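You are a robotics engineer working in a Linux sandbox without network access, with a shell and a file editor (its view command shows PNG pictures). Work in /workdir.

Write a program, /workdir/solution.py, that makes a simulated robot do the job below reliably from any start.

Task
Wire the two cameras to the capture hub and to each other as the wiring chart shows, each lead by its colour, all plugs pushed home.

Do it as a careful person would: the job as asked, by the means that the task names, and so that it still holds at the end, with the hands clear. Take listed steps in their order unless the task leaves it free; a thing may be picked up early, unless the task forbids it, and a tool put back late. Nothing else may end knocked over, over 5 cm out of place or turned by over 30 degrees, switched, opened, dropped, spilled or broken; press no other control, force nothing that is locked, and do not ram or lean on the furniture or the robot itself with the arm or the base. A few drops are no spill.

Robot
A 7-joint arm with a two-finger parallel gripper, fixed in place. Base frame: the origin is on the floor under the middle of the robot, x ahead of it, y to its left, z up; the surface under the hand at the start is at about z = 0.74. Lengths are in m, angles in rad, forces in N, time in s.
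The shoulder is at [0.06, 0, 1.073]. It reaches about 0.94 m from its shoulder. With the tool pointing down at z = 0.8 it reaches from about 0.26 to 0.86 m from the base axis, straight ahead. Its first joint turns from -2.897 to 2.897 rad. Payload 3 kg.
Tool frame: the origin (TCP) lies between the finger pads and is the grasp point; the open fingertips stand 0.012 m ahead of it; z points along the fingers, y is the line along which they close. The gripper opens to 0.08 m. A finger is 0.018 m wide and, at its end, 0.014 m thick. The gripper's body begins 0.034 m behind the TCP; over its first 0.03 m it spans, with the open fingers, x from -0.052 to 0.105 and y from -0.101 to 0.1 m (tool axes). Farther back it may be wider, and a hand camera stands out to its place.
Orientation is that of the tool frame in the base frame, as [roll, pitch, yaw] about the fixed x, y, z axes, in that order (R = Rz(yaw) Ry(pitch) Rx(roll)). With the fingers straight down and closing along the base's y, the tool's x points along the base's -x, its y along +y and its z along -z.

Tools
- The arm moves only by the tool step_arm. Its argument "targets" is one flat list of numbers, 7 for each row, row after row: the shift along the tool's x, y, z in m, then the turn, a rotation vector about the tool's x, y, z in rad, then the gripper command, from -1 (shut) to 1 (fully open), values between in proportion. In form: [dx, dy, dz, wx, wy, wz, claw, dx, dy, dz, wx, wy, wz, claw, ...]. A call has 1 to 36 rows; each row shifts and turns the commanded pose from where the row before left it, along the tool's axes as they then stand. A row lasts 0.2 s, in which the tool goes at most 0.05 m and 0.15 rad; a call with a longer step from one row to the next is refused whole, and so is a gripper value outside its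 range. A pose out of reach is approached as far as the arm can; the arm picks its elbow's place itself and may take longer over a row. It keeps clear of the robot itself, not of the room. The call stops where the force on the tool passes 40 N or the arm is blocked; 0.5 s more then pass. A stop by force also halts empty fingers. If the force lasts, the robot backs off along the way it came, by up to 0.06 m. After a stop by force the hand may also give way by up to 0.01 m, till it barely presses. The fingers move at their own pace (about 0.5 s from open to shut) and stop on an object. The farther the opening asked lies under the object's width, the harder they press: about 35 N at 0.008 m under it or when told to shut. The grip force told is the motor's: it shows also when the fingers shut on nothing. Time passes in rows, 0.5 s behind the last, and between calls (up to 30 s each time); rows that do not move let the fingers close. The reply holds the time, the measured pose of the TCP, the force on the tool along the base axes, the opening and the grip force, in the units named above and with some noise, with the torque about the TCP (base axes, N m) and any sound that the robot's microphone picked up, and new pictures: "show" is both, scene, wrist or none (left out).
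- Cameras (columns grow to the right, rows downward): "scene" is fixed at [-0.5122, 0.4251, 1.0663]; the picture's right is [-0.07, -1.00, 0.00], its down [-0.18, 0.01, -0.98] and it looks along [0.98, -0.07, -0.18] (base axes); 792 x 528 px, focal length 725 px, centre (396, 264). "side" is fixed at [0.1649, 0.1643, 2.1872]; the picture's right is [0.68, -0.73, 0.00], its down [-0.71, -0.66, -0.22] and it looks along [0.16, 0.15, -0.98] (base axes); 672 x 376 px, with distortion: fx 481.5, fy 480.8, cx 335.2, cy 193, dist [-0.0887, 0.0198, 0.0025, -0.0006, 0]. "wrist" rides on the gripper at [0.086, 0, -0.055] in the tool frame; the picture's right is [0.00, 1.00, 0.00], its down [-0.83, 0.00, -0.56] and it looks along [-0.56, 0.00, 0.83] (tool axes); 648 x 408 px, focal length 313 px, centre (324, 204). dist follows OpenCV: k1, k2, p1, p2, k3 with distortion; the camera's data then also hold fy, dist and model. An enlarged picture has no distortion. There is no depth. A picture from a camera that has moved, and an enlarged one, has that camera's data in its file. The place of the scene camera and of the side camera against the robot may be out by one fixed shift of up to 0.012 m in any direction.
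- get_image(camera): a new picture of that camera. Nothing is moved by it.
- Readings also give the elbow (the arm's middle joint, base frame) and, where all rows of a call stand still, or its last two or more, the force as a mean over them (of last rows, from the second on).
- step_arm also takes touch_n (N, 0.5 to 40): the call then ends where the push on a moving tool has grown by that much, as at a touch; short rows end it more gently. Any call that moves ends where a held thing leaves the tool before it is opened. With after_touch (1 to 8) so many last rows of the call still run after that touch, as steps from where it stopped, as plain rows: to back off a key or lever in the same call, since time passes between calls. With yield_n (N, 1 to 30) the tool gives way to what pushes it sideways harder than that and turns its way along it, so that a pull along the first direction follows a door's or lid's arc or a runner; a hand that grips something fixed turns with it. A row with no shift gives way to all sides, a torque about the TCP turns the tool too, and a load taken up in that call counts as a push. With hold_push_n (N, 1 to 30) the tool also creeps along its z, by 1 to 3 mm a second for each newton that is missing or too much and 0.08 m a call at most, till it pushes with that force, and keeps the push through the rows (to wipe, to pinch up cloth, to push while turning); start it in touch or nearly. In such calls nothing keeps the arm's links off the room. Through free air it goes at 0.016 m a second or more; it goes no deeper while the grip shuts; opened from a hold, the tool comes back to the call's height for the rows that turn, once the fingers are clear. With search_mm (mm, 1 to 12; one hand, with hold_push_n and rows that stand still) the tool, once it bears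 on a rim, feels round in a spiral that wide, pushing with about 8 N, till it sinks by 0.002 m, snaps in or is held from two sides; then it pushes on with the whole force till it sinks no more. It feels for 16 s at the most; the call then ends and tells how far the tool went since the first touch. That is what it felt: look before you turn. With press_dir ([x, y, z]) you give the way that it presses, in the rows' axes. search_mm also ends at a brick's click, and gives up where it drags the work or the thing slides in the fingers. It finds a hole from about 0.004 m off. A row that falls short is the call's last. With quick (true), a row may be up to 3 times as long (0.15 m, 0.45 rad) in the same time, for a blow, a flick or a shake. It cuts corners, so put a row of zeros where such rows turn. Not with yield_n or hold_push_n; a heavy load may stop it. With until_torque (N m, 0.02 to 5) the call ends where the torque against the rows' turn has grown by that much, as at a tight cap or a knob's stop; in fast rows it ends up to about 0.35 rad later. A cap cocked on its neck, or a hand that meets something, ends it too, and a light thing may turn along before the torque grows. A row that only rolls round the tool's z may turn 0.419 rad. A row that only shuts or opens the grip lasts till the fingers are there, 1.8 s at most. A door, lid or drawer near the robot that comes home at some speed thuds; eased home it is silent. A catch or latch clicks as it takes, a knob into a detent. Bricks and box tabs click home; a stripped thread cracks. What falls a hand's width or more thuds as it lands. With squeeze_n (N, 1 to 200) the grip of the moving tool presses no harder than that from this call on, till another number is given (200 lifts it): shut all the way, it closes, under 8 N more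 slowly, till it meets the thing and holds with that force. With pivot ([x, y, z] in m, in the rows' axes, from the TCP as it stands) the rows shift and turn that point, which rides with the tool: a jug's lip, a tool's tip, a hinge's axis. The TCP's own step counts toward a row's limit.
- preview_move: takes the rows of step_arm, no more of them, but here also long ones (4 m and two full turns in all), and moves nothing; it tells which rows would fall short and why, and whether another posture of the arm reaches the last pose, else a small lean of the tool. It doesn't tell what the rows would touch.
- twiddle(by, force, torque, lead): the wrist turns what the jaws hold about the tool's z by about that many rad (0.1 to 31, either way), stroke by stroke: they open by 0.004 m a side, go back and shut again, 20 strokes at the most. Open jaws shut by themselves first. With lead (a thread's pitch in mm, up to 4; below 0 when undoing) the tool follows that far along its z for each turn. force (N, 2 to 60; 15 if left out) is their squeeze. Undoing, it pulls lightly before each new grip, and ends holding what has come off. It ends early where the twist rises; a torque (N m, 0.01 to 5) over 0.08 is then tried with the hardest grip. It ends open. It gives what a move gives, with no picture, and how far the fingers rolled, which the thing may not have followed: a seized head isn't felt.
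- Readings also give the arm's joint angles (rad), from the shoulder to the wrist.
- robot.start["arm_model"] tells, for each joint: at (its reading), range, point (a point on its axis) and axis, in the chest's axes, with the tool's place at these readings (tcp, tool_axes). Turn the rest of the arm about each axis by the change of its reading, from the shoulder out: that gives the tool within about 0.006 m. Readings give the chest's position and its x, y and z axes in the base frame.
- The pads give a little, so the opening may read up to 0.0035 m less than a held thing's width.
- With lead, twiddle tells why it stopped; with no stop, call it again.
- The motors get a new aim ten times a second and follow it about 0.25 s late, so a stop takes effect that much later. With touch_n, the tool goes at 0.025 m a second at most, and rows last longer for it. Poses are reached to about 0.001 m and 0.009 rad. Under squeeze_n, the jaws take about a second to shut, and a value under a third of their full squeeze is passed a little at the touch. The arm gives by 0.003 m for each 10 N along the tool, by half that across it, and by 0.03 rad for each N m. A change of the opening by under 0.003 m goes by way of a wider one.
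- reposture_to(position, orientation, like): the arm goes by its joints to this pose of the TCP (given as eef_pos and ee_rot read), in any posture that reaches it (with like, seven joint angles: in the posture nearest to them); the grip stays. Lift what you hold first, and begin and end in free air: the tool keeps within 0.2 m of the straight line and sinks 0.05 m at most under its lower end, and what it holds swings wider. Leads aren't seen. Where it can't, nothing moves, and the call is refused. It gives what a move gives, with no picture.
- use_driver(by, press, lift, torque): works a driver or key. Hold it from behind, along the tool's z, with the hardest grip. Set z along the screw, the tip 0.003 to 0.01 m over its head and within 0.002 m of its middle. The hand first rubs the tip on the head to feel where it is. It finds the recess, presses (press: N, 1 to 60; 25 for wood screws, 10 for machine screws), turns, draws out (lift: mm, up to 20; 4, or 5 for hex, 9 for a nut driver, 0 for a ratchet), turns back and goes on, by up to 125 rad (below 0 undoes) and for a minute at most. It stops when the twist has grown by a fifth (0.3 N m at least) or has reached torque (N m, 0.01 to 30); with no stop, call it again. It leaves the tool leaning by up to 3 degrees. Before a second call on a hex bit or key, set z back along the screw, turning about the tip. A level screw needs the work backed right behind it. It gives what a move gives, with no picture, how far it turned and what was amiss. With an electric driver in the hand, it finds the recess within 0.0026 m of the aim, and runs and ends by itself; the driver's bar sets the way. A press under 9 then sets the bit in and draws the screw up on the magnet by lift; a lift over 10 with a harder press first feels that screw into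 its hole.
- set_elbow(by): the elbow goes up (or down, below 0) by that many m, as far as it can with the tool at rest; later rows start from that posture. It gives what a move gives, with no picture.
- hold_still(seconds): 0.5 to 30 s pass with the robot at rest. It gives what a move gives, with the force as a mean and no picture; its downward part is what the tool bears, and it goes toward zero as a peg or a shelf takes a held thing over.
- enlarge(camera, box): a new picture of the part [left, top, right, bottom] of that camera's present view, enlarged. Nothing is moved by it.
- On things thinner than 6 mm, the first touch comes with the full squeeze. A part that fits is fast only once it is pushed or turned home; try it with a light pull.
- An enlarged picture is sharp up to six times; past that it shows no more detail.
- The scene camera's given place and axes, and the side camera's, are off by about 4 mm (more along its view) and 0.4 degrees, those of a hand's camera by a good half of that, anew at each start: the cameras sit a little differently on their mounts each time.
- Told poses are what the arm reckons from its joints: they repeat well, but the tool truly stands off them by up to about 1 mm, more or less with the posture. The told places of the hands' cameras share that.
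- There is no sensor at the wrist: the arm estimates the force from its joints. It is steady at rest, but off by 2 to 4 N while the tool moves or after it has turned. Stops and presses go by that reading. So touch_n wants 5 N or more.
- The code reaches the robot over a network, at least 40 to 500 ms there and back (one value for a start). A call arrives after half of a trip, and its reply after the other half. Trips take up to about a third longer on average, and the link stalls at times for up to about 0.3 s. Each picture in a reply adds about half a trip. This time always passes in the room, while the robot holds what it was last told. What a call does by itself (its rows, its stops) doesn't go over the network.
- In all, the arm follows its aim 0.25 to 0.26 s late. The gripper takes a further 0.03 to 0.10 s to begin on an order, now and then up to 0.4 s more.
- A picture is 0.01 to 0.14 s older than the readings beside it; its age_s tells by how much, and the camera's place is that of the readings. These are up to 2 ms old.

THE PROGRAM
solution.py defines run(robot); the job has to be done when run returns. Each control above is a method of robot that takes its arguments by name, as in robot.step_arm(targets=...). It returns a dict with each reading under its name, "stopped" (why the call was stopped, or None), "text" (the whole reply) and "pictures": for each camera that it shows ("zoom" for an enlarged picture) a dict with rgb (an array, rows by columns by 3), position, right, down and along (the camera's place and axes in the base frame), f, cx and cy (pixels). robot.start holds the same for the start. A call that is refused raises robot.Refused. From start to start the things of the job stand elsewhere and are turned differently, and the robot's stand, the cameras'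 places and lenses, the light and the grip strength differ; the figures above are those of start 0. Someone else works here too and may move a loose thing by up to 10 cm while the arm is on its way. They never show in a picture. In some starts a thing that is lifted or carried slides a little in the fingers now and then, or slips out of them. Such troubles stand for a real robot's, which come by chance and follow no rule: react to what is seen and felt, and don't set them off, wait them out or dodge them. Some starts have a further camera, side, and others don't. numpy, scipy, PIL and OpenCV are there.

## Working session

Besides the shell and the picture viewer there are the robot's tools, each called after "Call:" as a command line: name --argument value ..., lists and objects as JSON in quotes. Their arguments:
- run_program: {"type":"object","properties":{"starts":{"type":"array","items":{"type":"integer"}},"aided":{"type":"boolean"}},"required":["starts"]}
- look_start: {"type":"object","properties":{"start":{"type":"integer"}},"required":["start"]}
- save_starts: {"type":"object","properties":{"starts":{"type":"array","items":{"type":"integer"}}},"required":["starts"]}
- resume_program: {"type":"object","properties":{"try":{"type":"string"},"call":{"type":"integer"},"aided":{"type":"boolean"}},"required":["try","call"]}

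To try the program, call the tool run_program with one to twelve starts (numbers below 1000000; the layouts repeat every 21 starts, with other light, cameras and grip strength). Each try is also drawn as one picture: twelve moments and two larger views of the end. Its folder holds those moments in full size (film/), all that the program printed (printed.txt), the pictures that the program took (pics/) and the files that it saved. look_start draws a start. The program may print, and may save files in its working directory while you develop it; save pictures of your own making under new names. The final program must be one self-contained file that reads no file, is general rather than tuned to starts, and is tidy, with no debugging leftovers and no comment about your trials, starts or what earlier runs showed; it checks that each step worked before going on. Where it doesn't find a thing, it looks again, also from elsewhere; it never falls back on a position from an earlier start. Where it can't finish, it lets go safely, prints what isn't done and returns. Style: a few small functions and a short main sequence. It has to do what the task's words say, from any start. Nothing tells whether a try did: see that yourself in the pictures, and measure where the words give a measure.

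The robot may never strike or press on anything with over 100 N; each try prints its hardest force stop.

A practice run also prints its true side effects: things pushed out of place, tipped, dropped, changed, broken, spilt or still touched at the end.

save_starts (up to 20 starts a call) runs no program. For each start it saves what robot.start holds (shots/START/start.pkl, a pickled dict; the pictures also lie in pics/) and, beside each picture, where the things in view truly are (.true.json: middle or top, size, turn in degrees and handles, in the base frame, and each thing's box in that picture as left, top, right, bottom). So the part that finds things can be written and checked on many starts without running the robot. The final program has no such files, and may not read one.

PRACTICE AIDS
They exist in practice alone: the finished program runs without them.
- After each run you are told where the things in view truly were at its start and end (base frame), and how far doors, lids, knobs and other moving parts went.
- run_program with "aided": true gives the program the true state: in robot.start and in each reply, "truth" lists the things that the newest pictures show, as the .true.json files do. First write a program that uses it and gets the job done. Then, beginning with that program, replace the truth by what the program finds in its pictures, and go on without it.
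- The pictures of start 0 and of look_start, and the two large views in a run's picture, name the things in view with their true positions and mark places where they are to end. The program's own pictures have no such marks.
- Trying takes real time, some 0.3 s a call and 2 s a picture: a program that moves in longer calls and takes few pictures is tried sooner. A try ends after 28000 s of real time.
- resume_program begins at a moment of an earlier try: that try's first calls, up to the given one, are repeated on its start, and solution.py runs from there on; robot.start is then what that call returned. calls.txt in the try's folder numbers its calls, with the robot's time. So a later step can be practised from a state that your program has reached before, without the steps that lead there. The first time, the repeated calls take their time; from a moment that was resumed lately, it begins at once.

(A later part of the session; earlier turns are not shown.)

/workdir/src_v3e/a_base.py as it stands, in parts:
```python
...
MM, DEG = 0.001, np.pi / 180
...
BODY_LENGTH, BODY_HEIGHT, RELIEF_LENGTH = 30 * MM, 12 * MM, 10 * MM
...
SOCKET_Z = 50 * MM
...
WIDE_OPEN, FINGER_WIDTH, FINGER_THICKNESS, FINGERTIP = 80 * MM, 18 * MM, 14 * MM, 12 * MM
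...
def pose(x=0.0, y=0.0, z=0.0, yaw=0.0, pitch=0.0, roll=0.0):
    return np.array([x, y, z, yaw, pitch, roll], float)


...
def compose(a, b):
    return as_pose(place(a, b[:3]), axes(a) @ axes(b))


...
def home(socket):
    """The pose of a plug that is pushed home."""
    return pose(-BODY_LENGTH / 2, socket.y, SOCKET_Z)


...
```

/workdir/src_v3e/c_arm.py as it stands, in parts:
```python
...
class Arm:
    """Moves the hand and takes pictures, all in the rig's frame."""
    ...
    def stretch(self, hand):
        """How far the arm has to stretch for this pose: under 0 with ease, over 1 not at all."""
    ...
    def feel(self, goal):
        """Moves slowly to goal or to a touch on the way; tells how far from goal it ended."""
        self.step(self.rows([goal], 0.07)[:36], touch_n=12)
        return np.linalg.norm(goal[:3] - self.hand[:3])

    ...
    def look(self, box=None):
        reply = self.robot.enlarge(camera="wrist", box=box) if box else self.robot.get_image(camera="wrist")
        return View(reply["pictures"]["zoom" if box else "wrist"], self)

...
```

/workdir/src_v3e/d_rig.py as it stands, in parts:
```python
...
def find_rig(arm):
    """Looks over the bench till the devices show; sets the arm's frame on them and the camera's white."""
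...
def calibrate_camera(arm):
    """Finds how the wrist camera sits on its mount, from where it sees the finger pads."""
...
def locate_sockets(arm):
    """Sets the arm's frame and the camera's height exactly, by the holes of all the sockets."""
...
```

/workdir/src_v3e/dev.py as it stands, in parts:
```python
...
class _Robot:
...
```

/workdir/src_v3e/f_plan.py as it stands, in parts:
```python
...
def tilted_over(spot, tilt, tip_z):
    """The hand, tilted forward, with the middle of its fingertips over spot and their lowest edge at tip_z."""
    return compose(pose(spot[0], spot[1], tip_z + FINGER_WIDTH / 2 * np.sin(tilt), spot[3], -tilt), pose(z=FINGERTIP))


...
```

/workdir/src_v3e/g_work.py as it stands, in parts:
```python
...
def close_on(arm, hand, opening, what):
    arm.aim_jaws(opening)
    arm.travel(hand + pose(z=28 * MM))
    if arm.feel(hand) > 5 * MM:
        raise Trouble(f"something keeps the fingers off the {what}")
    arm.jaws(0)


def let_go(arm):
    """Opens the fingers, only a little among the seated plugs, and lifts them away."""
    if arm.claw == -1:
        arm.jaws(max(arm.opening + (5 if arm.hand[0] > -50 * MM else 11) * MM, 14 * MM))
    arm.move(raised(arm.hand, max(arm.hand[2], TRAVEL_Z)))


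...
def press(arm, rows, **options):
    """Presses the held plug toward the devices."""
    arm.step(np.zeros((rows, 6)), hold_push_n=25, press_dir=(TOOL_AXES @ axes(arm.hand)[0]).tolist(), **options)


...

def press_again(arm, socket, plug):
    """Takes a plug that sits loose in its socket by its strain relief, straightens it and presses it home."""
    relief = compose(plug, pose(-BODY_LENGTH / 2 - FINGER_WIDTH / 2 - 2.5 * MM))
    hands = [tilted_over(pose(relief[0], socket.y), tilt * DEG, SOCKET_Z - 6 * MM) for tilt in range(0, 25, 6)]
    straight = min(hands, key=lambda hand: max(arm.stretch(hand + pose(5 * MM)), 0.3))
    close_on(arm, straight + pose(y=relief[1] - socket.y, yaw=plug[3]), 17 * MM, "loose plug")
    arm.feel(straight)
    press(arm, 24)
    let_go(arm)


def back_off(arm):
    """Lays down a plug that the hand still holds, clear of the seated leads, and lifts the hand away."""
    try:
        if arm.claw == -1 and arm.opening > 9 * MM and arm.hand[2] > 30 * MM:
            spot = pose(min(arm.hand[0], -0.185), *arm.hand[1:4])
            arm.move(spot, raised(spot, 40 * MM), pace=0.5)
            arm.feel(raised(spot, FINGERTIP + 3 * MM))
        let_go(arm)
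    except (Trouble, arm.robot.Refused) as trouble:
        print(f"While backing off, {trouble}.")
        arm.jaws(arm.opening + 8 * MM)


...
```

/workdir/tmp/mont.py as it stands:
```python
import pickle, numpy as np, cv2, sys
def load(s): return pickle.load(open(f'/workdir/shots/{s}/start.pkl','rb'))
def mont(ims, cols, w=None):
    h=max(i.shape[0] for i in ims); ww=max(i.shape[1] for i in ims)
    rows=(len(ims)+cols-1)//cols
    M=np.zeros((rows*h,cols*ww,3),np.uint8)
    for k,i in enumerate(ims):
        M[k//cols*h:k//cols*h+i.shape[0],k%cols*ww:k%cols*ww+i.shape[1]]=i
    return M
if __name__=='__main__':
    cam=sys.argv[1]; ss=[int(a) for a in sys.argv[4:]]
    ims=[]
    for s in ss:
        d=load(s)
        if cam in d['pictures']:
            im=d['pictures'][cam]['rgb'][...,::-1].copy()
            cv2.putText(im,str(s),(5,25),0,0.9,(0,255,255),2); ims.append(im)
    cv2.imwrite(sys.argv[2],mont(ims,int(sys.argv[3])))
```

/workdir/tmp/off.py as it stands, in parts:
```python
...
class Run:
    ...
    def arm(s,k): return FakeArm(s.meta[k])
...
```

Call:
run_program --starts '[292,293,294,297,300,301,302,305,313,314,315,335]'

```text
start 292: the program ran to its end; ended at 669 s after 440 calls; force stops 0; side effects: none; picture: runs/035_start292/film.png
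truly, at the start (base frame, m): red lead middle [0.069, 0.477, 0.741]; red plug middle [0.104, 0.574, 0.746], turned -47.0 degrees; red plug middle [0.169, 0.506, 0.746], turned -46.0 degrees; blue lead middle [0.185, 0.553, 0.743]; blue plug middle [0.232, 0.668, 0.746], turned -70.0 degrees; blue plug middle [0.268, 0.564, 0.746], turned -71.0 degrees; yellow lead middle [0.284, 0.325, 0.743]; yellow plug middle [0.361, 0.491, 0.746], turned -74.0 degrees; yellow plug middle [0.428, 0.222, 0.746], turned -74.0 degrees; green lead middle [0.413, 0.203, 0.743]; green plug middle [0.423, 0.312, 0.746], turned -35.0 degrees; green plug middle [0.513, 0.248, 0.746], turned -35.0 degrees; black lead middle [0.635, 0.153, 0.743]; black plug middle [0.7, 0.233, 0.746], turned -65.0 degrees; black plug middle [0.738, 0.15, 0.746], turned -65.0 degrees
truly, at the end (base frame, m): red lead middle [0.308, 0.475, 0.775]; red plug middle [0.316, 0.589, 0.79], turned -45.0 degrees; red plug middle [0.42, 0.485, 0.79], turned -45.0 degrees; blue lead middle [0.356, 0.434, 0.773]; blue plug middle [0.339, 0.565, 0.79], turned -43.0 degrees; blue plug middle [0.451, 0.454, 0.79], turned -45.0 degrees; yellow lead middle [0.43, 0.352, 0.758]; yellow plug middle [0.364, 0.543, 0.79], turned -44.0 degrees; yellow plug middle [0.619, 0.289, 0.79], turned -45.0 degrees; green lead middle [0.475, 0.304, 0.773]; green plug middle [0.482, 0.422, 0.79], turned -45.0 degrees; green plug middle [0.594, 0.311, 0.79], turned -45.0 degrees; black lead middle [0.478, 0.299, 0.775]; black plug middle [0.513, 0.392, 0.79], turned -45.0 degrees; black plug middle [0.57, 0.334, 0.79], turned -45.0 degrees
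Trying again: the hand was stopped (stopped in row 6: the held thing left the tool; the commanded pose is now the measured one).
All ten plugs are home.

start 293: the program ran to its end; ended at 681 s after 464 calls; force stops 0; side effects: none; picture: runs/035_start293/film.png
truly, at the start (base frame, m): red lead middle [0.076, 0.522, 0.743]; red plug middle [0.103, 0.622, 0.746], turned -41.0 degrees; red plug middle [0.172, 0.561, 0.746], turned -41.0 degrees; blue lead middle [0.221, 0.413, 0.745]; blue plug middle [0.252, 0.518, 0.746], turned -47.0 degrees; blue plug middle [0.329, 0.438, 0.746], turned -47.0 degrees; yellow lead middle [0.242, 0.475, 0.743]; yellow plug middle [0.251, 0.654, 0.746], turned -53.0 degrees; yellow plug middle [0.416, 0.434, 0.746], turned -53.0 degrees; green lead middle [0.502, 0.256, 0.743]; green plug middle [0.549, 0.355, 0.746], turned -56.0 degrees; green plug middle [0.611, 0.264, 0.746], turned -56.0 degrees; black lead middle [0.646, 0.083, 0.743]; black plug middle [0.68, 0.18, 0.746], turned -46.0 degrees; black plug middle [0.744, 0.114, 0.746], turned -46.0 degrees
truly, at the end (base frame, m): red lead middle [0.272, 0.51, 0.777]; red plug middle [0.28, 0.624, 0.79], turned -45.0 degrees; red plug middle [0.384, 0.52, 0.79], turned -45.0 degrees; blue lead middle [0.296, 0.481, 0.774]; blue plug middle [0.304, 0.6, 0.791], turned -43.0 degrees; blue plug middle [0.416, 0.489, 0.79], turned -45.0 degrees; yellow lead middle [0.395, 0.388, 0.758]; yellow plug middle [0.329, 0.579, 0.79], turned -43.0 degrees; yellow plug middle [0.583, 0.324, 0.79], turned -44.0 degrees; green lead middle [0.44, 0.339, 0.772]; green plug middle [0.447, 0.458, 0.79], turned -45.0 degrees; green plug middle [0.558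, 0.346, 0.79], turned -44.0 degrees; black lead middle [0.442, 0.335, 0.774]; black plug middle [0.478, 0.427, 0.79], turned -45.0 degrees; black plug middle [0.535, 0.37, 0.79], turned -45.0 degrees
All ten plugs are home.

start 294: the program ran to its end; ended at 889 s after 466 calls; force stops 0; side effects: none; picture: runs/035_start294/film.png
truly, at the start (base frame, m): red lead middle [0.238, 0.6, 0.743]; red plug middle [0.223, 0.702, 0.746], turned -18.0 degrees; red plug middle [0.311, 0.674, 0.746], turned -18.0 degrees; blue lead middle [0.212, 0.508, 0.744]; blue plug middle [0.238, 0.613, 0.746], turned -44.0 degrees; blue plug middle [0.319, 0.538, 0.746], turned -46.0 degrees; yellow lead middle [0.309, 0.4, 0.743]; yellow plug middle [0.306, 0.579, 0.746], turned -50.0 degrees; yellow plug middle [0.486, 0.37, 0.746], turned -49.0 degrees; green lead middle [0.456, 0.157, 0.743]; green plug middle [0.512, 0.251, 0.746], turned -61.0 degrees; green plug middle [0.565, 0.155, 0.746], turned -61.0 degrees; black lead middle [0.74, 0.068, 0.743]; black plug middle [0.707, 0.166, 0.746], turned -8.0 degrees; black plug middle [0.798, 0.153, 0.746], turned -8.0 degrees
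truly, at the end (base frame, m): red lead middle [0.307, 0.475, 0.776]; red plug middle [0.316, 0.589, 0.79], turned -45.0 degrees; red plug middle [0.42, 0.485, 0.79], turned -45.0 degrees; blue lead middle [0.332, 0.446, 0.772]; blue plug middle [0.339, 0.565, 0.79], turned -44.0 degrees; blue plug middle [0.451, 0.454, 0.79], turned -45.0 degrees; yellow lead middle [0.429, 0.353, 0.759]; yellow plug middle [0.364, 0.543, 0.79], turned -44.0 degrees; yellow plug middle [0.619, 0.289, 0.79], turned -44.0 degrees; green lead middle [0.475, 0.303, 0.775]; green plug middle [0.482, 0.422, 0.79], turned -45.0 degrees; green plug middle [0.594, 0.31, 0.791], turned -44.0 degrees; black lead middle [0.477, 0.299, 0.777]; black plug middle [0.513, 0.391, 0.79], turned -45.0 degrees; black plug middle [0.57, 0.334, 0.79], turned -45.0 degrees
All ten plugs are home.

start 297: the program ran to its end; ended at 560 s after 348 calls; force stops 0; side effects: none; picture: runs/035_start297/film.png
truly, at the start (base frame, m): red lead middle [0.148, 0.631, 0.742]; red plug middle [0.12, 0.73, 0.746], turned -10.0 degrees; red plug middle [0.21, 0.714, 0.746], turned -10.0 degrees; blue lead middle [0.287, 0.67, 0.743]; blue plug middle [0.307, 0.778, 0.746], turned -40.0 degrees; blue plug middle [0.391, 0.707, 0.746], turned -40.0 degrees; yellow lead middle [0.39, 0.457, 0.743]; yellow plug middle [0.389, 0.637, 0.746], turned -50.0 degrees; yellow plug middle [0.567, 0.426, 0.746], turned -50.0 degrees; green lead middle [0.635, 0.348, 0.743]; green plug middle [0.656, 0.455, 0.746], turned -41.0 degrees; green plug middle [0.739, 0.383, 0.746], turned -41.0 degrees; black lead middle [0.715, 0.127, 0.743]; black plug middle [0.682, 0.224, 0.746], turned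 -8.0 degrees; black plug middle [0.773, 0.212, 0.746], turned -8.0 degrees
truly, at the end (base frame, m): red lead middle [0.378, 0.616, 0.775]; red plug middle [0.387, 0.73, 0.79], turned -45.0 degrees; red plug middle [0.49, 0.626, 0.79], turned -45.0 degrees; blue lead middle [0.404, 0.587, 0.772]; blue plug middle [0.41, 0.706, 0.79], turned -44.0 degrees; blue plug middle [0.521, 0.595, 0.79], turned -45.0 degrees; yellow lead middle [0.501, 0.493, 0.758]; yellow plug middle [0.435, 0.685, 0.79], turned -44.0 degrees; yellow plug middle [0.689, 0.43, 0.79], turned -44.0 degrees; green lead middle [0.546, 0.445, 0.773]; green plug middle [0.553, 0.564, 0.79], turned -45.0 degrees; green plug middle [0.664, 0.452, 0.79], turned -44.0 degrees; black lead middle [0.548, 0.441, 0.775]; black plug middle [0.584, 0.533, 0.79], turned -45.0 degrees; black plug middle [0.641, 0.476, 0.79], turned -45.0 degrees
All ten plugs are home.

start 300: the program ran to its end; ended at 628 s after 435 calls; force stops 0; side effects: none; picture: runs/035_start300/film.png
truly, at the start (base frame, m): red lead middle [0.284, 0.601, 0.743]; red plug middle [0.296, 0.704, 0.746], turned -33.0 degrees; red plug middle [0.373, 0.654, 0.746], turned -33.0 degrees; blue lead middle [0.24, 0.389, 0.742]; blue plug middle [0.279, 0.492, 0.746], turned -51.0 degrees; blue plug middle [0.348, 0.407, 0.747], turned -51.0 degrees; yellow lead middle [0.374, 0.313, 0.743]; yellow plug middle [0.389, 0.493, 0.746], turned -55.0 degrees; yellow plug middle [0.547, 0.267, 0.746], turned -55.0 degrees; green lead middle [0.543, 0.225, 0.743]; green plug middle [0.606, 0.315, 0.746], turned -65.0 degrees; green plug middle [0.652, 0.215, 0.746], turned -65.0 degrees; black lead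 middle [0.705, 0.181, 0.743]; black plug middle [0.782, 0.256, 0.746], turned -78.0 degrees; black plug middle [0.802, 0.166, 0.746], turned -78.0 degrees
truly, at the end (base frame, m): red lead middle [0.378, 0.475, 0.775]; red plug middle [0.387, 0.589, 0.79], turned -45.0 degrees; red plug middle [0.491, 0.485, 0.79], turned -45.0 degrees; blue lead middle [0.405, 0.445, 0.771]; blue plug middle [0.41, 0.565, 0.79], turned -44.0 degrees; blue plug middle [0.522, 0.454, 0.79], turned -45.0 degrees; yellow lead middle [0.499, 0.354, 0.758]; yellow plug middle [0.435, 0.543, 0.79], turned -44.0 degrees; yellow plug middle [0.689, 0.289, 0.79], turned -44.0 degrees; green lead middle [0.547, 0.303, 0.771]; green plug middle [0.553, 0.422, 0.79], turned -45.0 degrees; green plug middle [0.665, 0.31, 0.79], turned -45.0 degrees; black lead middle [0.555, 0.293, 0.774]; black plug middle [0.584, 0.392, 0.79], turned -45.0 degrees; black plug middle [0.641, 0.334, 0.79], turned -45.0 degrees
All ten plugs are home.

start 301: the program ran to its end; ended at 621 s after 372 calls; force stops 0; side effects: none; picture: runs/035_start301/film.png
truly, at the start (base frame, m): red lead middle [0.123, 0.704, 0.743]; red plug middle [0.109, 0.806, 0.746], turned -18.0 degrees; red plug middle [0.196, 0.777, 0.746], turned -18.0 degrees; blue lead middle [0.132, 0.399, 0.738]; blue plug middle [0.123, 0.509, 0.746], turned -26.0 degrees; blue plug middle [0.222, 0.461, 0.746], turned -26.0 degrees; yellow lead middle [0.307, 0.395, 0.743]; yellow plug middle [0.279, 0.573, 0.746], turned -41.0 degrees; yellow plug middle [0.486, 0.391, 0.746], turned -41.0 degrees; green lead middle [0.496, 0.205, 0.743]; green plug middle [0.504, 0.314, 0.746], turned -34.0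 degrees; green plug middle [0.595, 0.253, 0.746], turned -34.0 degrees; black lead middle [0.635, 0.235, 0.747]; black plug middle [0.699, 0.317, 0.746], turned -65.0 degrees; black plug middle [0.737, 0.233, 0.746], turned -65.0 degrees
truly, at the end (base frame, m): red lead middle [0.236, 0.546, 0.776]; red plug middle [0.245, 0.66, 0.79], turned -45.0 degrees; red plug middle [0.349, 0.556, 0.79], turned -45.0 degrees; blue lead middle [0.262, 0.516, 0.773]; blue plug middle [0.269, 0.635, 0.79], turned -43.0 degrees; blue plug middle [0.38, 0.524, 0.79], turned -45.0 degrees; yellow lead middle [0.36, 0.423, 0.758]; yellow plug middle [0.294, 0.614, 0.79], turned -43.0 degrees; yellow plug middle [0.548, 0.36, 0.79], turned -44.0 degrees; green lead middle [0.404, 0.374, 0.773]; green plug middle [0.411, 0.493, 0.79], turned -45.0 degrees; green plug middle [0.523, 0.381, 0.79], turned -44.0 degrees; black lead middle [0.407, 0.368, 0.779]; black plug middle [0.442, 0.462, 0.79], turned -45.0 degrees; black plug middle [0.5, 0.405, 0.791], turned -45.0 degrees
All ten plugs are home.

start 302: the program ran to its end; ended at 603 s after 406 calls; force stops 0; side effects: none; picture: runs/035_start302/film.png
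truly, at the start (base frame, m): red lead middle [0.305, 0.695, 0.743]; red plug middle [0.326, 0.784, 0.746], turned -30.0 degrees; red plug middle [0.406, 0.738, 0.746], turned -30.0 degrees; blue lead middle [0.245, 0.531, 0.743]; blue plug middle [0.277, 0.636, 0.746], turned -47.0 degrees; blue plug middle [0.352, 0.556, 0.746], turned -47.0 degrees; yellow lead middle [0.391, 0.355, 0.743]; yellow plug middle [0.381, 0.535, 0.746], turned -47.0 degrees; yellow plug middle [0.57, 0.333, 0.746], turned -48.0 degrees; green lead middle [0.572, 0.284, 0.743]; green plug middle [0.555, 0.392, 0.746], turned -21.0 degrees; green plug middle [0.658, 0.352, 0.746], turned -21.0 degrees; black lead middle [0.735, 0.151, 0.743]; black plug middle [0.796, 0.234, 0.746], turned -63.0 degrees; black plug middle [0.838, 0.153, 0.746], turned -63.0 degrees
truly, at the end (base frame, m): red lead middle [0.371, 0.555, 0.775]; red plug middle [0.387, 0.659, 0.79], turned -45.0 degrees; red plug middle [0.49, 0.556, 0.79], turned -45.0 degrees; blue lead middle [0.404, 0.516, 0.771]; blue plug middle [0.41, 0.636, 0.79], turned -44.0 degrees; blue plug middle [0.521, 0.524, 0.79], turned -45.0 degrees; yellow lead middle [0.501, 0.422, 0.759]; yellow plug middle [0.435, 0.614, 0.79], turned -44.0 degrees; yellow plug middle [0.689, 0.36, 0.79], turned -44.0 degrees; green lead middle [0.546, 0.375, 0.772]; green plug middle [0.552, 0.493, 0.79], turned -45.0 degrees; green plug middle [0.665, 0.381, 0.79], turned -45.0 degrees; black lead middle [0.548, 0.37, 0.775]; black plug middle [0.584, 0.462, 0.79], turned -45.0 degrees; black plug middle [0.641, 0.405, 0.791], turned -45.0 degrees
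All ten plugs are home.

start 305: the program ran to its end; ended at 796 s after 522 calls; force stops 0; side effects: none; picture: runs/035_start305/film.png
truly, at the start (base frame, m): red lead middle [0.317, 0.705, 0.743]; red plug middle [0.382, 0.784, 0.746], turned -66.0 degrees; red plug middle [0.42, 0.7, 0.746], turned -66.0 degrees; blue lead middle [0.357, 0.42, 0.746]; blue plug middle [0.356, 0.531, 0.746], turned -30.0 degrees; blue plug middle [0.451, 0.476, 0.746], turned -29.0 degrees; yellow lead middle [0.41, 0.423, 0.743]; yellow plug middle [0.385, 0.601, 0.746], turned -42.0 degrees; yellow plug middle [0.59, 0.416, 0.746], turned -42.0 degrees; green lead middle [0.635, 0.162, 0.743]; green plug middle [0.623, 0.271, 0.746], turned -24.0 degrees; green plug middle [0.724, 0.226, 0.746], turned -24.0 degrees; black lead middle [0.766, 0.196, 0.743]; black plug middle [0.797, 0.301, 0.746], turned -52.0 degrees; black plug middle [0.854, 0.229, 0.746], turned -52.0 degrees
truly, at the end (base frame, m): red lead middle [0.414, 0.51, 0.776]; red plug middle [0.422, 0.624, 0.79], turned -45.0 degrees; red plug middle [0.526, 0.52, 0.79], turned -45.0 degrees; blue lead middle [0.438, 0.482, 0.773]; blue plug middle [0.445, 0.6, 0.79], turned -44.0 degrees; blue plug middle [0.557, 0.489, 0.79], turned -45.0 degrees; yellow lead middle [0.535, 0.387, 0.759]; yellow plug middle [0.47, 0.579, 0.79], turned -44.0 degrees; yellow plug middle [0.725, 0.324, 0.79], turned -45.0 degrees; green lead middle [0.581, 0.339, 0.772]; green plug middle [0.588, 0.458, 0.79], turned -45.0 degrees; green plug middle [0.7, 0.346, 0.79], turned -45.0 degrees; black lead middle [0.596, 0.324, 0.777]; black plug middle [0.619, 0.427, 0.79], turned -45.0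 degrees; black plug middle [0.676, 0.37, 0.79], turned -45.0 degrees
All ten plugs are home.

start 313: the program ran to its end; ended at 741 s after 464 calls; force stops 0; side effects: none; picture: runs/035_start313/film.png
truly, at the start (base frame, m): red lead middle [0.069, 0.477, 0.741]; red plug middle [0.104, 0.574, 0.746], turned -47.0 degrees; red plug middle [0.169, 0.506, 0.746], turned -46.0 degrees; blue lead middle [0.185, 0.553, 0.743]; blue plug middle [0.232, 0.668, 0.746], turned -70.0 degrees; blue plug middle [0.268, 0.564, 0.746], turned -71.0 degrees; yellow lead middle [0.284, 0.325, 0.743]; yellow plug middle [0.361, 0.491, 0.746], turned -74.0 degrees; yellow plug middle [0.428, 0.222, 0.746], turned -74.0 degrees; green lead middle [0.413, 0.203, 0.743]; green plug middle [0.423, 0.312, 0.746], turned -35.0 degrees; green plug middle [0.513, 0.248, 0.746], turned -35.0 degrees; black lead middle [0.635, 0.153, 0.743]; black plug middle [0.7, 0.233, 0.746], turned -65.0 degrees; black plug middle [0.738, 0.15, 0.746], turned -65.0 degrees
truly, at the end (base frame, m): red lead middle [0.307, 0.475, 0.774]; red plug middle [0.316, 0.589, 0.79], turned -45.0 degrees; red plug middle [0.42, 0.485, 0.79], turned -45.0 degrees; blue lead middle [0.351, 0.436, 0.768]; blue plug middle [0.339, 0.565, 0.79], turned -44.0 degrees; blue plug middle [0.451, 0.453, 0.79], turned -45.0 degrees; yellow lead middle [0.431, 0.35, 0.759]; yellow plug middle [0.364, 0.543, 0.79], turned -44.0 degrees; yellow plug middle [0.619, 0.289, 0.789], turned -45.0 degrees; green lead middle [0.474, 0.304, 0.773]; green plug middle [0.482, 0.422, 0.79], turned -45.0 degrees; green plug middle [0.594, 0.311, 0.79], turned -45.0 degrees; black lead middle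 [0.477, 0.299, 0.774]; black plug middle [0.513, 0.392, 0.79], turned -45.0 degrees; black plug middle [0.57, 0.334, 0.79], turned -45.0 degrees
Trying again: the hand was stopped (stopped in row 1: the held thing left the tool; the commanded pose is now the measured one).
All ten plugs are home.

start 314: the program ran to its end; ended at 1356 s after 859 calls; force stops 0; side effects: none; picture: runs/035_start314/film.png
truly, at the start (base frame, m): red lead middle [0.076, 0.522, 0.743]; red plug middle [0.103, 0.622, 0.746], turned -41.0 degrees; red plug middle [0.172, 0.561, 0.746], turned -41.0 degrees; blue lead middle [0.221, 0.413, 0.745]; blue plug middle [0.252, 0.518, 0.746], turned -47.0 degrees; blue plug middle [0.329, 0.438, 0.746], turned -47.0 degrees; yellow lead middle [0.242, 0.475, 0.743]; yellow plug middle [0.251, 0.654, 0.746], turned -53.0 degrees; yellow plug middle [0.416, 0.434, 0.746], turned -53.0 degrees; green lead middle [0.502, 0.256, 0.743]; green plug middle [0.549, 0.355, 0.746], turned -56.0 degrees; green plug middle [0.611, 0.264, 0.746], turned -56.0 degrees; black lead middle [0.646, 0.083, 0.743]; black plug middle [0.68, 0.18, 0.746], turned -46.0 degrees; black plug middle [0.744, 0.114, 0.746], turned -46.0 degrees
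truly, at the end (base frame, m): red lead middle [0.271, 0.511, 0.776]; red plug middle [0.28, 0.624, 0.79], turned -45.0 degrees; red plug middle [0.384, 0.52, 0.79], turned -45.0 degrees; blue lead middle [0.296, 0.483, 0.77]; blue plug middle [0.303, 0.6, 0.791], turned -44.0 degrees; blue plug middle [0.415, 0.489, 0.789], turned -45.0 degrees; yellow lead middle [0.396, 0.385, 0.757]; yellow plug middle [0.328, 0.579, 0.79], turned -46.0 degrees; yellow plug middle [0.583, 0.324, 0.79], turned -45.0 degrees; green lead middle [0.44, 0.339, 0.773]; green plug middle [0.447, 0.458, 0.79], turned -45.0 degrees; green plug middle [0.558, 0.345, 0.79], turned -44.0 degrees; black lead middle [0.442, 0.334, 0.776]; black plug middle [0.478, 0.427, 0.79], turned -45.0 degrees; black plug middle [0.535, 0.369, 0.79], turned -45.0 degrees
Trying again: something keeps the fingers off the loose plug.
Trying again: the blue plug is not where it was seen.
Trying again: something keeps the fingers off the loose plug.
Trying again: there is no way to shift the blue plug.
Trying again: something keeps the fingers off the loose plug.
Trying again: there is no way to shift the blue plug.
Trying again: something keeps the fingers off the loose plug.
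Trying again: there is no way to shift the blue plug.
Trying again: something keeps the fingers off the loose plug.
Trying again: there is no way to shift the blue plug.
Trying again: something keeps the fingers off the loose plug.
Trying again: the yellow plug is not where it was seen.
Trying again: something keeps the fingers off the loose plug.
Trying again: there is no way to shift the blue plug.
Trying again: something keeps the fingers off the loose plug.
Trying again: there is no way to shift the blue plug.
Trying again: something keeps the fingers off the loose plug.
Trying again: there is no way to shift the blue plug.
Trying again: something keeps the fingers off the loose plug.
Trying again: there is no way to shift the blue plug.
Trying again: something keeps the fingers off the loose plug.
Trying again: there is no way to shift the blue plug.
All ten plugs are home.

start 315: the program ran to its end; ended at 1008 s after 612 calls; force stops 0; side effects: none; picture: runs/035_start315/film.png
truly, at the start (base frame, m): red lead middle [0.238, 0.6, 0.743]; red plug middle [0.223, 0.702, 0.746], turned -18.0 degrees; red plug middle [0.311, 0.674, 0.746], turned -18.0 degrees; blue lead middle [0.212, 0.508, 0.744]; blue plug middle [0.238, 0.613, 0.746], turned -44.0 degrees; blue plug middle [0.319, 0.538, 0.746], turned -46.0 degrees; yellow lead middle [0.309, 0.4, 0.743]; yellow plug middle [0.306, 0.579, 0.746], turned -50.0 degrees; yellow plug middle [0.486, 0.37, 0.746], turned -49.0 degrees; green lead middle [0.456, 0.157, 0.743]; green plug middle [0.512, 0.251, 0.746], turned -61.0 degrees; green plug middle [0.565, 0.155, 0.746], turned -61.0 degrees; black lead middle [0.74, 0.068, 0.743]; black plug middle [0.707, 0.166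, 0.746], turned -8.0 degrees; black plug middle [0.798, 0.153, 0.746], turned -8.0 degrees
truly, at the end (base frame, m): red lead middle [0.307, 0.474, 0.777]; red plug middle [0.316, 0.588, 0.791], turned -44.0 degrees; red plug middle [0.42, 0.485, 0.79], turned -45.0 degrees; blue lead middle [0.334, 0.446, 0.77]; blue plug middle [0.339, 0.565, 0.79], turned -44.0 degrees; blue plug middle [0.451, 0.454, 0.79], turned -45.0 degrees; yellow lead middle [0.429, 0.355, 0.759]; yellow plug middle [0.364, 0.543, 0.79], turned -44.0 degrees; yellow plug middle [0.619, 0.289, 0.79], turned -44.0 degrees; green lead middle [0.475, 0.303, 0.774]; green plug middle [0.482, 0.422, 0.79], turned -45.0 degrees; green plug middle [0.594, 0.31, 0.79], turned -44.0 degrees; black lead middle [0.477, 0.299, 0.776]; black plug middle [0.513, 0.392, 0.79], turned -45.0 degrees; black plug middle [0.57, 0.334, 0.791], turned -45.0 degrees
Trying again: the red plug is not where it was seen.
Trying again: there is no way to shift the red plug.
All ten plugs are home.

start 335: the program ran to its end; ended at 870 s after 466 calls; force stops 0; side effects: none; picture: runs/035_start335/film.png
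truly, at the start (base frame, m): red lead middle [0.076, 0.522, 0.743]; red plug middle [0.103, 0.622, 0.746], turned -41.0 degrees; red plug middle [0.172, 0.561, 0.746], turned -41.0 degrees; blue lead middle [0.221, 0.413, 0.745]; blue plug middle [0.252, 0.518, 0.746], turned -47.0 degrees; blue plug middle [0.329, 0.438, 0.746], turned -47.0 degrees; yellow lead middle [0.242, 0.475, 0.743]; yellow plug middle [0.251, 0.654, 0.746], turned -53.0 degrees; yellow plug middle [0.416, 0.434, 0.746], turned -53.0 degrees; green lead middle [0.502, 0.256, 0.743]; green plug middle [0.549, 0.355, 0.746], turned -56.0 degrees; green plug middle [0.611, 0.264, 0.746], turned -56.0 degrees; black lead middle [0.646, 0.083, 0.743]; black plug middle [0.68, 0.18, 0.746], turned -46.0 degrees; black plug middle [0.744, 0.114, 0.746], turned -46.0 degrees
truly, at the end (base frame, m): red lead middle [0.272, 0.51, 0.777]; red plug middle [0.281, 0.624, 0.79], turned -45.0 degrees; red plug middle [0.384, 0.52, 0.79], turned -45.0 degrees; blue lead middle [0.296, 0.484, 0.769]; blue plug middle [0.304, 0.6, 0.79], turned -44.0 degrees; blue plug middle [0.415, 0.489, 0.79], turned -45.0 degrees; yellow lead middle [0.401, 0.387, 0.757]; yellow plug middle [0.329, 0.579, 0.79], turned -44.0 degrees; yellow plug middle [0.583, 0.325, 0.79], turned -45.0 degrees; green lead middle [0.44, 0.339, 0.773]; green plug middle [0.446, 0.458, 0.79], turned -45.0 degrees; green plug middle [0.559, 0.345, 0.79], turned -43.0 degrees; black lead middle [0.442, 0.334, 0.775]; black plug middle [0.478, 0.427, 0.79], turned -45.0 degrees; black plug middle [0.535, 0.37, 0.79], turned -45.0 degrees
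All ten plugs are home.
```

```bash
cd /workdir; ls runs/035_start314/pics | grep png | tr '\n' ' ' | sed 's/\.png//g; s/_wrist/w/g; s/_zoom/z/g'
```

```text
000_scene 000_side 000w 002w 005z 007z 010z 012z 014w 017w 020w 022w 025w 027w 030w 032w 034w 037w 039w 041w 053w 055w 058w 060w 062w 065w 067w 069w 072w 074w 076w 090w 093w 095w 097w 100w 102w 105w 107w 109w 111w 114w 125w 127w 130w 132w 134w 137w 139w 141w 143w 145w 148w 158w 160w 163w 165w 167w 169w 172w 174w 181z 189w 191w 193w 195w 198w 200w 202w 204w 206w 209w 211w 223w 225w 228w 230w 232w 234w 236w 239w 241w 243w 245w 255w 257w 259w 261w 264w 266w 268w 270w 277z 284w 287w 289w 291w 293w 295w 297w 299w 306z 314w 316w 318w 320w 322w 324w 326w 328w 335z 342w 345w 347w 349w 351w 353w 355w 357w 364z 371w 373w 375w 377w 379w 382w 384w 386w 392z 400w 402w 404w 406w 408w 410w 412w 414w 416w 418w 421w 432w 434w 436w 438w 441w 443w 445w 447w 453z 460w 463w 465w 467w 469w 471w 473w 475w 481z 489w 491w 493w 495w 497w 499w 501w 503w 510z 517w 519w 521w 523w 525w 527w 529w 531w 538z 545z 547z 549z 554w 556w 559w 561w 563w 565w 567w 569w 572z 574z 576z 581w 583w 585w 587w 589w 592w 594w 596w 598w 600w 602w 605z 607z 609z 614w 616w 618w 620w 622w 625w 627w 629w 631w 633w 635w 638z 640z 642z 647w 649w 651w 653w 655w 657w 659w 661w 664w 666w 668w 671z 673z 675z 680w 682w 684w 686w 688w 690w 692w 694w 696w 698w 700w 704z 706z 708z 713w 715w 717w 719w 721w 723w 725w 727w 730z 732z 734z 740w 742w 744w 746w 748w 750w 752w 754w 756w 758w 760w 763z 765z 767z 772w 774w 776w 778w 780w 782w 785w 787w 789w 791w 793w 796z 798z 800z 805w 807w 809w 811w 813w 815w 817w 819w 821w 823w 825w 828z 831z 833z 838w 840w 842w 844w 846w 848w 850w 852w 854w 856w 858w 861z 863z 865z 870w 872w 874w 877w 879w 881w 883w 885w 887w 889w 891w 894z 896z 898z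 915z 917z 919z 
```

View /workdir/runs/035_start314/film.png

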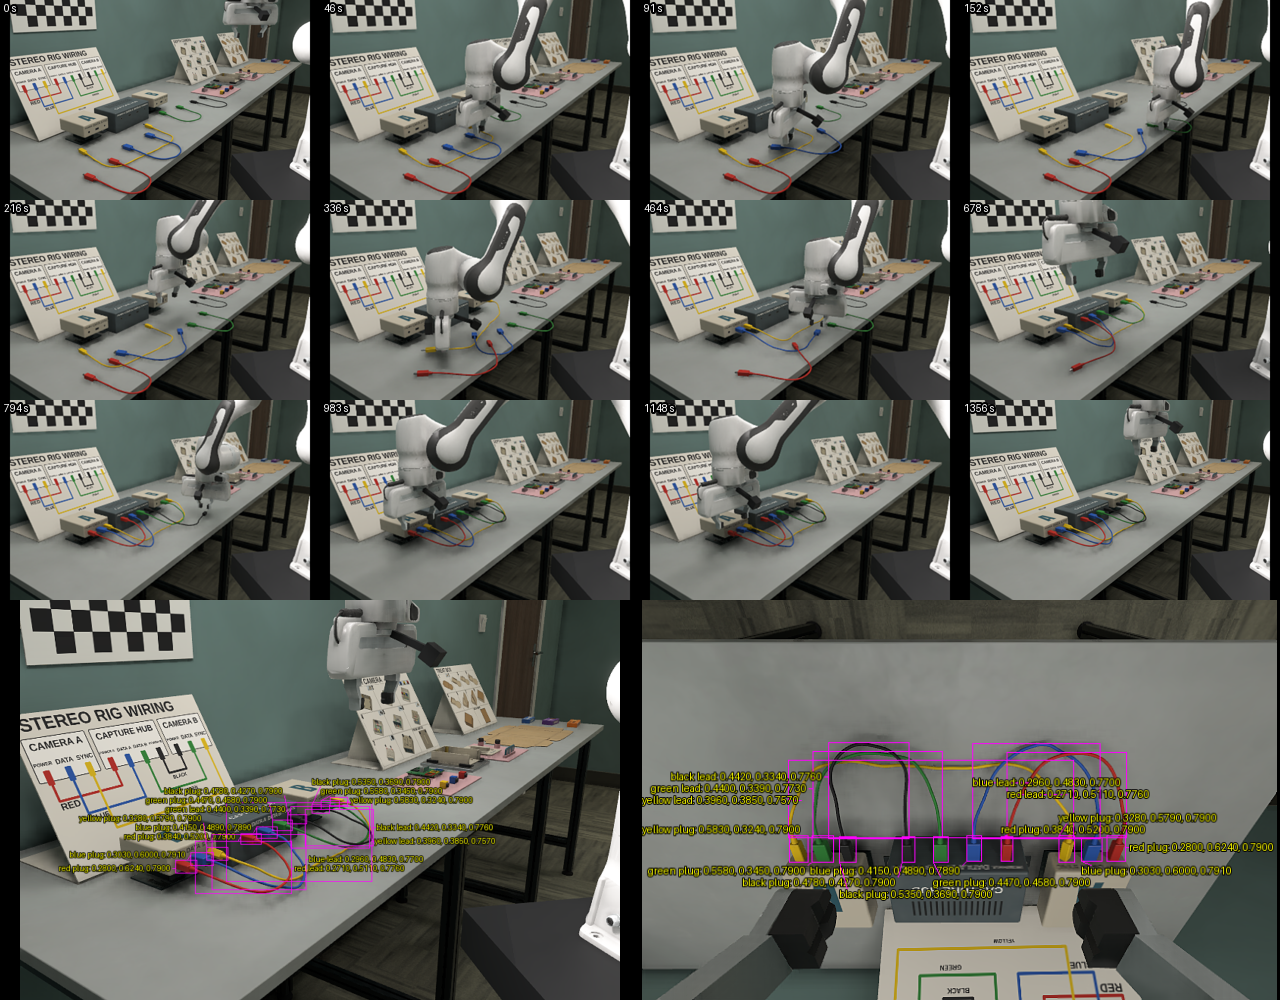

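```bash
cd /workdir; python - <<'E'
import cv2,numpy as np,json
d='runs/035_start314/pics/'
ims=[]
for n in (545,572,605,704,730,894,915):
    im=cv2.imread(d+'%d_zoom.png'%n)[::-1,::-1].copy()
    im=cv2.resize(im[0:300,110:540],None,fx=1,fy=1)
    cv2.putText(im,str(n),(5,290),0,0.7,(255,255,0),2); ims.append(im)
im=cv2.imread('runs/035_start314/film/'+sorted(__import__('os').listdir('runs/035_start314/film'))[9]); ims.append(cv2.resize(im[150:330,90:348],(430,300),interpolation=cv2.INTER_CUBIC))
im=cv2.imread('runs/035_start314/film/'+sorted(__import__('os').listdir('runs/035_start314/film'))[10]); ims.append(cv2.resize(im[150:330,90:348],(430,300),interpolation=cv2.INTER_CUBIC))
cv2.imwrite('tmp/a.png',np.vstack([np.hstack(ims[i:i+3]) for i in (0,3,6)]))
E
grep -n -B3 -A14 -m1 '^50[0-9] ' runs/035_start314/calls.txt | head -0; awk '$1>=495 && $1<=525' runs/035_start314/calls.txt | tr '\n' ';'; cat tmp/off.py | head -40
```

```text
495 820.3 s enlarge;496 822.5 s step_arm;497 822.8 s enlarge;498 827.2 s step_arm;499 829.8 s step_arm;500 831.1 s step_arm;501 833.5 s step_arm;502 833.7 s get_image;503 835.8 s step_arm;504 836.0 s get_image;505 838.3 s step_arm;506 838.5 s get_image;507 840.9 s step_arm;508 841.1 s get_image;509 843.1 s step_arm;510 843.3 s get_image;511 849.8 s step_arm;512 850.0 s get_image;513 852.4 s step_arm;514 852.5 s get_image;515 854.3 s step_arm;516 854.5 s get_image;517 856.1 s step_arm;518 857.4 s step_arm;519 857.6 s enlarge;520 859.4 s step_arm;521 859.7 s enlarge;522 861.7 s step_arm;523 861.9 s enlarge;524 866.5 s step_arm;525 869.2 s step_arm;import sys,glob,pickle,json,os; sys.path.insert(0,'/workdir/tmp')
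from mont import mont
src=''.join(open(f).read() for f in sorted(glob.glob('/workdir/src/[a-z]_*.py')))
exec(compile(src,'sol','exec'))
np.set_printoptions(suppress=True,precision=2,linewidth=200)
def fmt(p): return '['+' '.join('%.1f'%v for v in np.r_[p[:3]/MM,p[3:]/DEG])+']'
def bgr(v): return np.clip(v.rgb[...,::-1],0,255).astype(np.uint8).copy()
def dots(v,pts,im=None,col=(0,255,255),r=6):
    im=bgr(v) if im is None else im
    for u in v.project(pts)[0]: cv2.circle(im,tuple(np.round(u*8).astype(int)),r,col,-1,cv2.LINE_AA,3)
    return im
def overlay(v,parts,at,im=None,col=(0,255,255)):
    return dots(v,place(at,silhouette(v,parts,at)[0]),im,col)
CC=dict(zip(COLOURS,[(0,0,255),(0,255,0),(255,80,0),(0,255,255),(255,0,255)]))
def labels(v):
    im=np.repeat(v.grey[...,None]*0.5,3,2)
    for c,col in CC.items():
        t=by_colour(v.tints)[c]; a=np.nan_to_num(t)[...,None]; im=im*(1-a)+a*np.array(col)
        if c=='black': im[np.isnan(t)]=im[np.isnan(t)]*0.7+[40,30,0]
    return np.clip(im,0,255).astype(np.uint8)
def mapim(maps):
    im=np.zeros(BENCH_GRID.shape[:2]+(3,))+40
    for c,col in CC.items():
        a=maps[c][...,None]; im=im*(1-a)+a*np.array(col)
    return np.clip(im,0,255).astype(np.uint8)[::-1,::-1].copy()
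COL='red blue yellow red blue green black black green yellow'.split()
def leads(): return {c:Lead(c,[s for s,k in zip(SOCKETS,COL) if k==c],SOCKETS[COL.index(c)].kind) for c in COLOURS}
def parse(t): v=np.array(t.split(),float); return np.r_[v[:3]*MM,v[3:]*DEG,np.zeros(6-len(v))]
class FakeArm(Arm):
    hand=None; opening=None
    def __init__(s,m):
        s.hand,s.opening,s.frame,s.mount_error,s.white=m['hand'],m['opening'],m['frame'],m['mount_error'],m['white']
        s.seated={SOCKETS[i]:COL[i] for i in m['seated']}; s.queue=[]
    def aim_jaws(s,o): pass
    def within_reach(s,h): return h
    def look_from(s,*a): return s.queue.pop(0)
class Run:
    def __init__(s,name):
        g=sorted(glob.glob('/workdir/runs/*'+name)); s.dir=g[-1]; s.meta=[]
        with open(s.dir+'/views.pkl','rb') as f:
```

View /workdir/tmp/a.png

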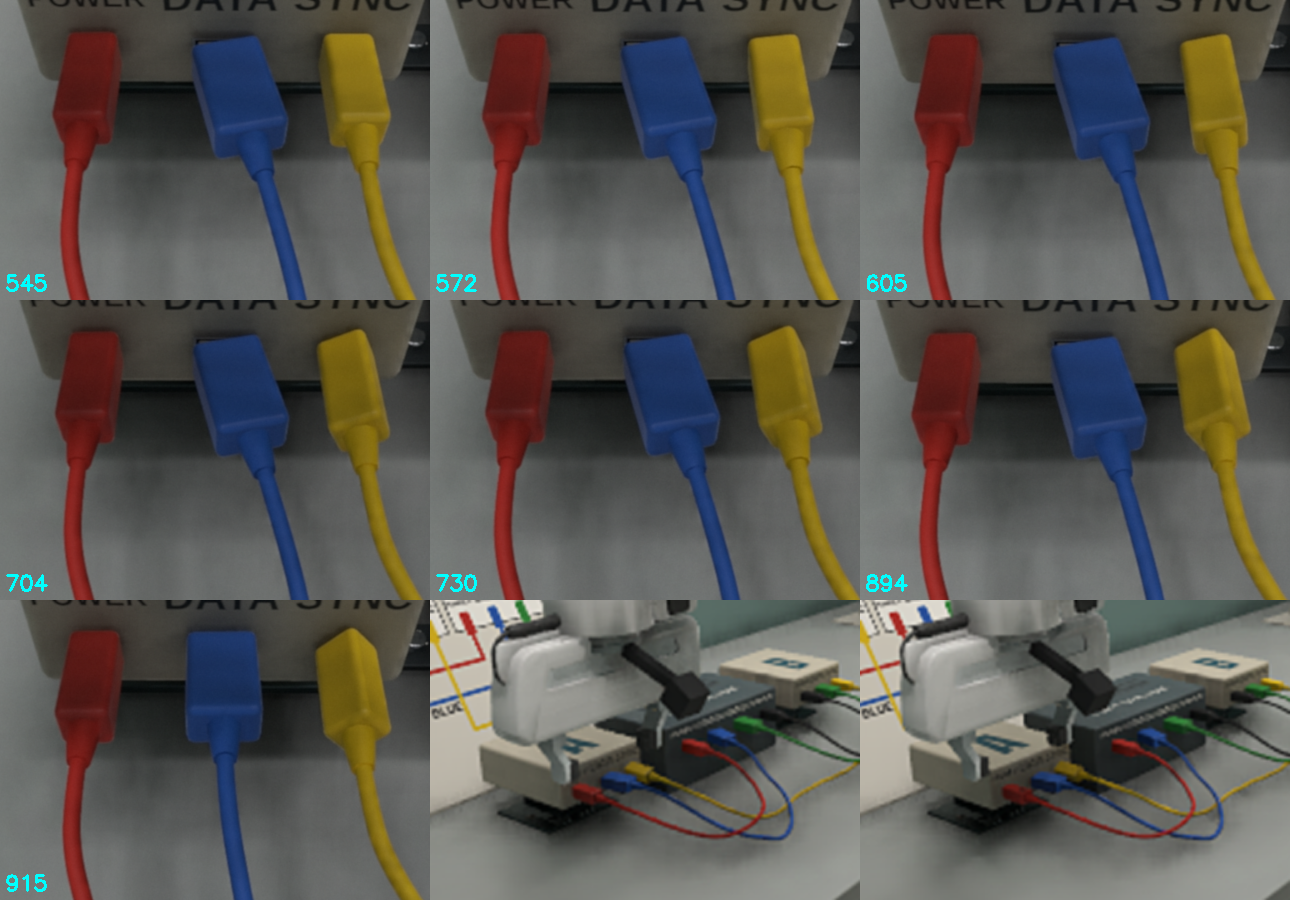

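```bash
cd /workdir
python - <<'E'
p='src/g_work.py'; s=open(p).read()
old=s[s.index('def press_again'):s.index('def back_off')]
new='''def press_again(arm, socket, plug):
    """Takes a plug that sits loose in its socket by its strain relief, straightens it and presses it home.

    The fingers come down square to the face and behind the plugs' bodies, midway between this relief and the next.
    """
    behind = (BODY_LENGTH + FINGER_WIDTH + socket.kind.width * abs(plug[3])) / 2 + 2.5 * MM
    relief = compose(plug, pose(-behind))
    hands = [tilted_over(pose(relief[0], socket.y), tilt * DEG, SOCKET_Z - 6 * MM) for tilt in range(0, 25, 6)]
    straight = min(hands, key=lambda hand: max(arm.stretch(hand + pose(5 * MM)), 0.3))
    close_on(arm, straight + pose(y=(relief[1] - socket.y) / 2), 19 * MM, "loose plug")
    arm.feel(straight)
    press(arm, 24)
    let_go(arm)


'''
open(p,'w').write(s.replace(old,new))
E
cat > tmp/frameonly.py <<'E'


def run(robot):
    robot=_Robot(robot); arm=Arm(robot)
    find_rig(arm); calibrate_camera(arm); locate_sockets(arm); arm.look()
E
./build.sh dev tmp/frameonly.py; cat tmp/mkresume2.py | head -30
```

```text
1178 solution.py
# mkresume2.py RUN:viewidx:time ... -> tmp/resume.py (state picked by robot time)
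exec(open('/workdir/tmp/off.py').read())
S={}
for a in sys.argv[1:]:
    n,k,t=a.split(':'); m=Run(n).meta[int(k)]; S[float(t)]=(m['frame'].tolist(),m['mount_error'].tolist(),m['white'].tolist(),m['seated'])
open('/workdir/tmp/resume.py','w').write(f'''

def run(robot):
    robot=_Robot(robot); arm=Arm(robot); COL={COL!r}; S={S!r}
    a,b,c,d=S[min(S,key=lambda t:abs(t-robot.start['t']))]
    arm.frame,arm.mount_error,arm.white=np.array(a),np.array(b),np.array(c)
    arm.seated={{SOCKETS[i]:COL[i] for i in d}}
    leads=[Lead(c,[s for s,k in zip(SOCKETS,COL) if k==c],SOCKETS[COL.index(c)].kind) for c in dict.fromkeys(COL)]
    for l in leads: l.cleared=list(SOCKETS)
    try:
        print(str((connect_leads(arm,leads), len(arm.seated))))
    except Exception:
        _L(_tb.format_exc()); _bi.print(_tb.format_exc()[-900:])
    _bi.print(dict(_S['stat']))
''')
```

Call:
run_program --starts '[314]' --aided true

```text
start 314: the program ran to its end; ended at 14 s after 11 calls; force stops 0; side effects: none; picture: runs/036_start314/film.png
truly, at the start (base frame, m): red lead middle [0.076, 0.522, 0.743]; red plug middle [0.103, 0.622, 0.746], turned -41.0 degrees; red plug middle [0.172, 0.561, 0.746], turned -41.0 degrees; blue lead middle [0.221, 0.413, 0.745]; blue plug middle [0.252, 0.518, 0.746], turned -47.0 degrees; blue plug middle [0.329, 0.438, 0.746], turned -47.0 degrees; yellow lead middle [0.242, 0.475, 0.743]; yellow plug middle [0.251, 0.654, 0.746], turned -53.0 degrees; yellow plug middle [0.416, 0.434, 0.746], turned -53.0 degrees; green lead middle [0.502, 0.256, 0.743]; green plug middle [0.549, 0.355, 0.746], turned -56.0 degrees; green plug middle [0.611, 0.264, 0.746], turned -56.0 degrees; black lead middle [0.646, 0.083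, 0.743]; black plug middle [0.68, 0.18, 0.746], turned -46.0 degrees; black plug middle [0.744, 0.114, 0.746], turned -46.0 degrees
truly, at the end (base frame, m): red lead middle [0.076, 0.522, 0.743]; red plug middle [0.103, 0.622, 0.746], turned -41.0 degrees; red plug middle [0.172, 0.561, 0.746], turned -41.0 degrees; blue lead middle [0.221, 0.413, 0.745]; blue plug middle [0.252, 0.518, 0.746], turned -47.0 degrees; blue plug middle [0.329, 0.438, 0.746], turned -47.0 degrees; yellow lead middle [0.242, 0.475, 0.743]; yellow plug middle [0.251, 0.654, 0.746], turned -53.0 degrees; yellow plug middle [0.416, 0.434, 0.746], turned -53.0 degrees; green lead middle [0.502, 0.256, 0.743]; green plug middle [0.549, 0.355, 0.746], turned -56.0 degrees; green plug middle [0.611, 0.264, 0.746], turned -56.0 degrees; black lead middle [0.646, 0.083, 0.743]; black plug middle [0.68, 0.18, 0.746], turned -46.0 degrees; black plug middle [0.744, 0.114, 0.746], turned -46.0 degrees; wiring chart middle [0.565, 0.724, 0.873], turned -43.0 degrees
```

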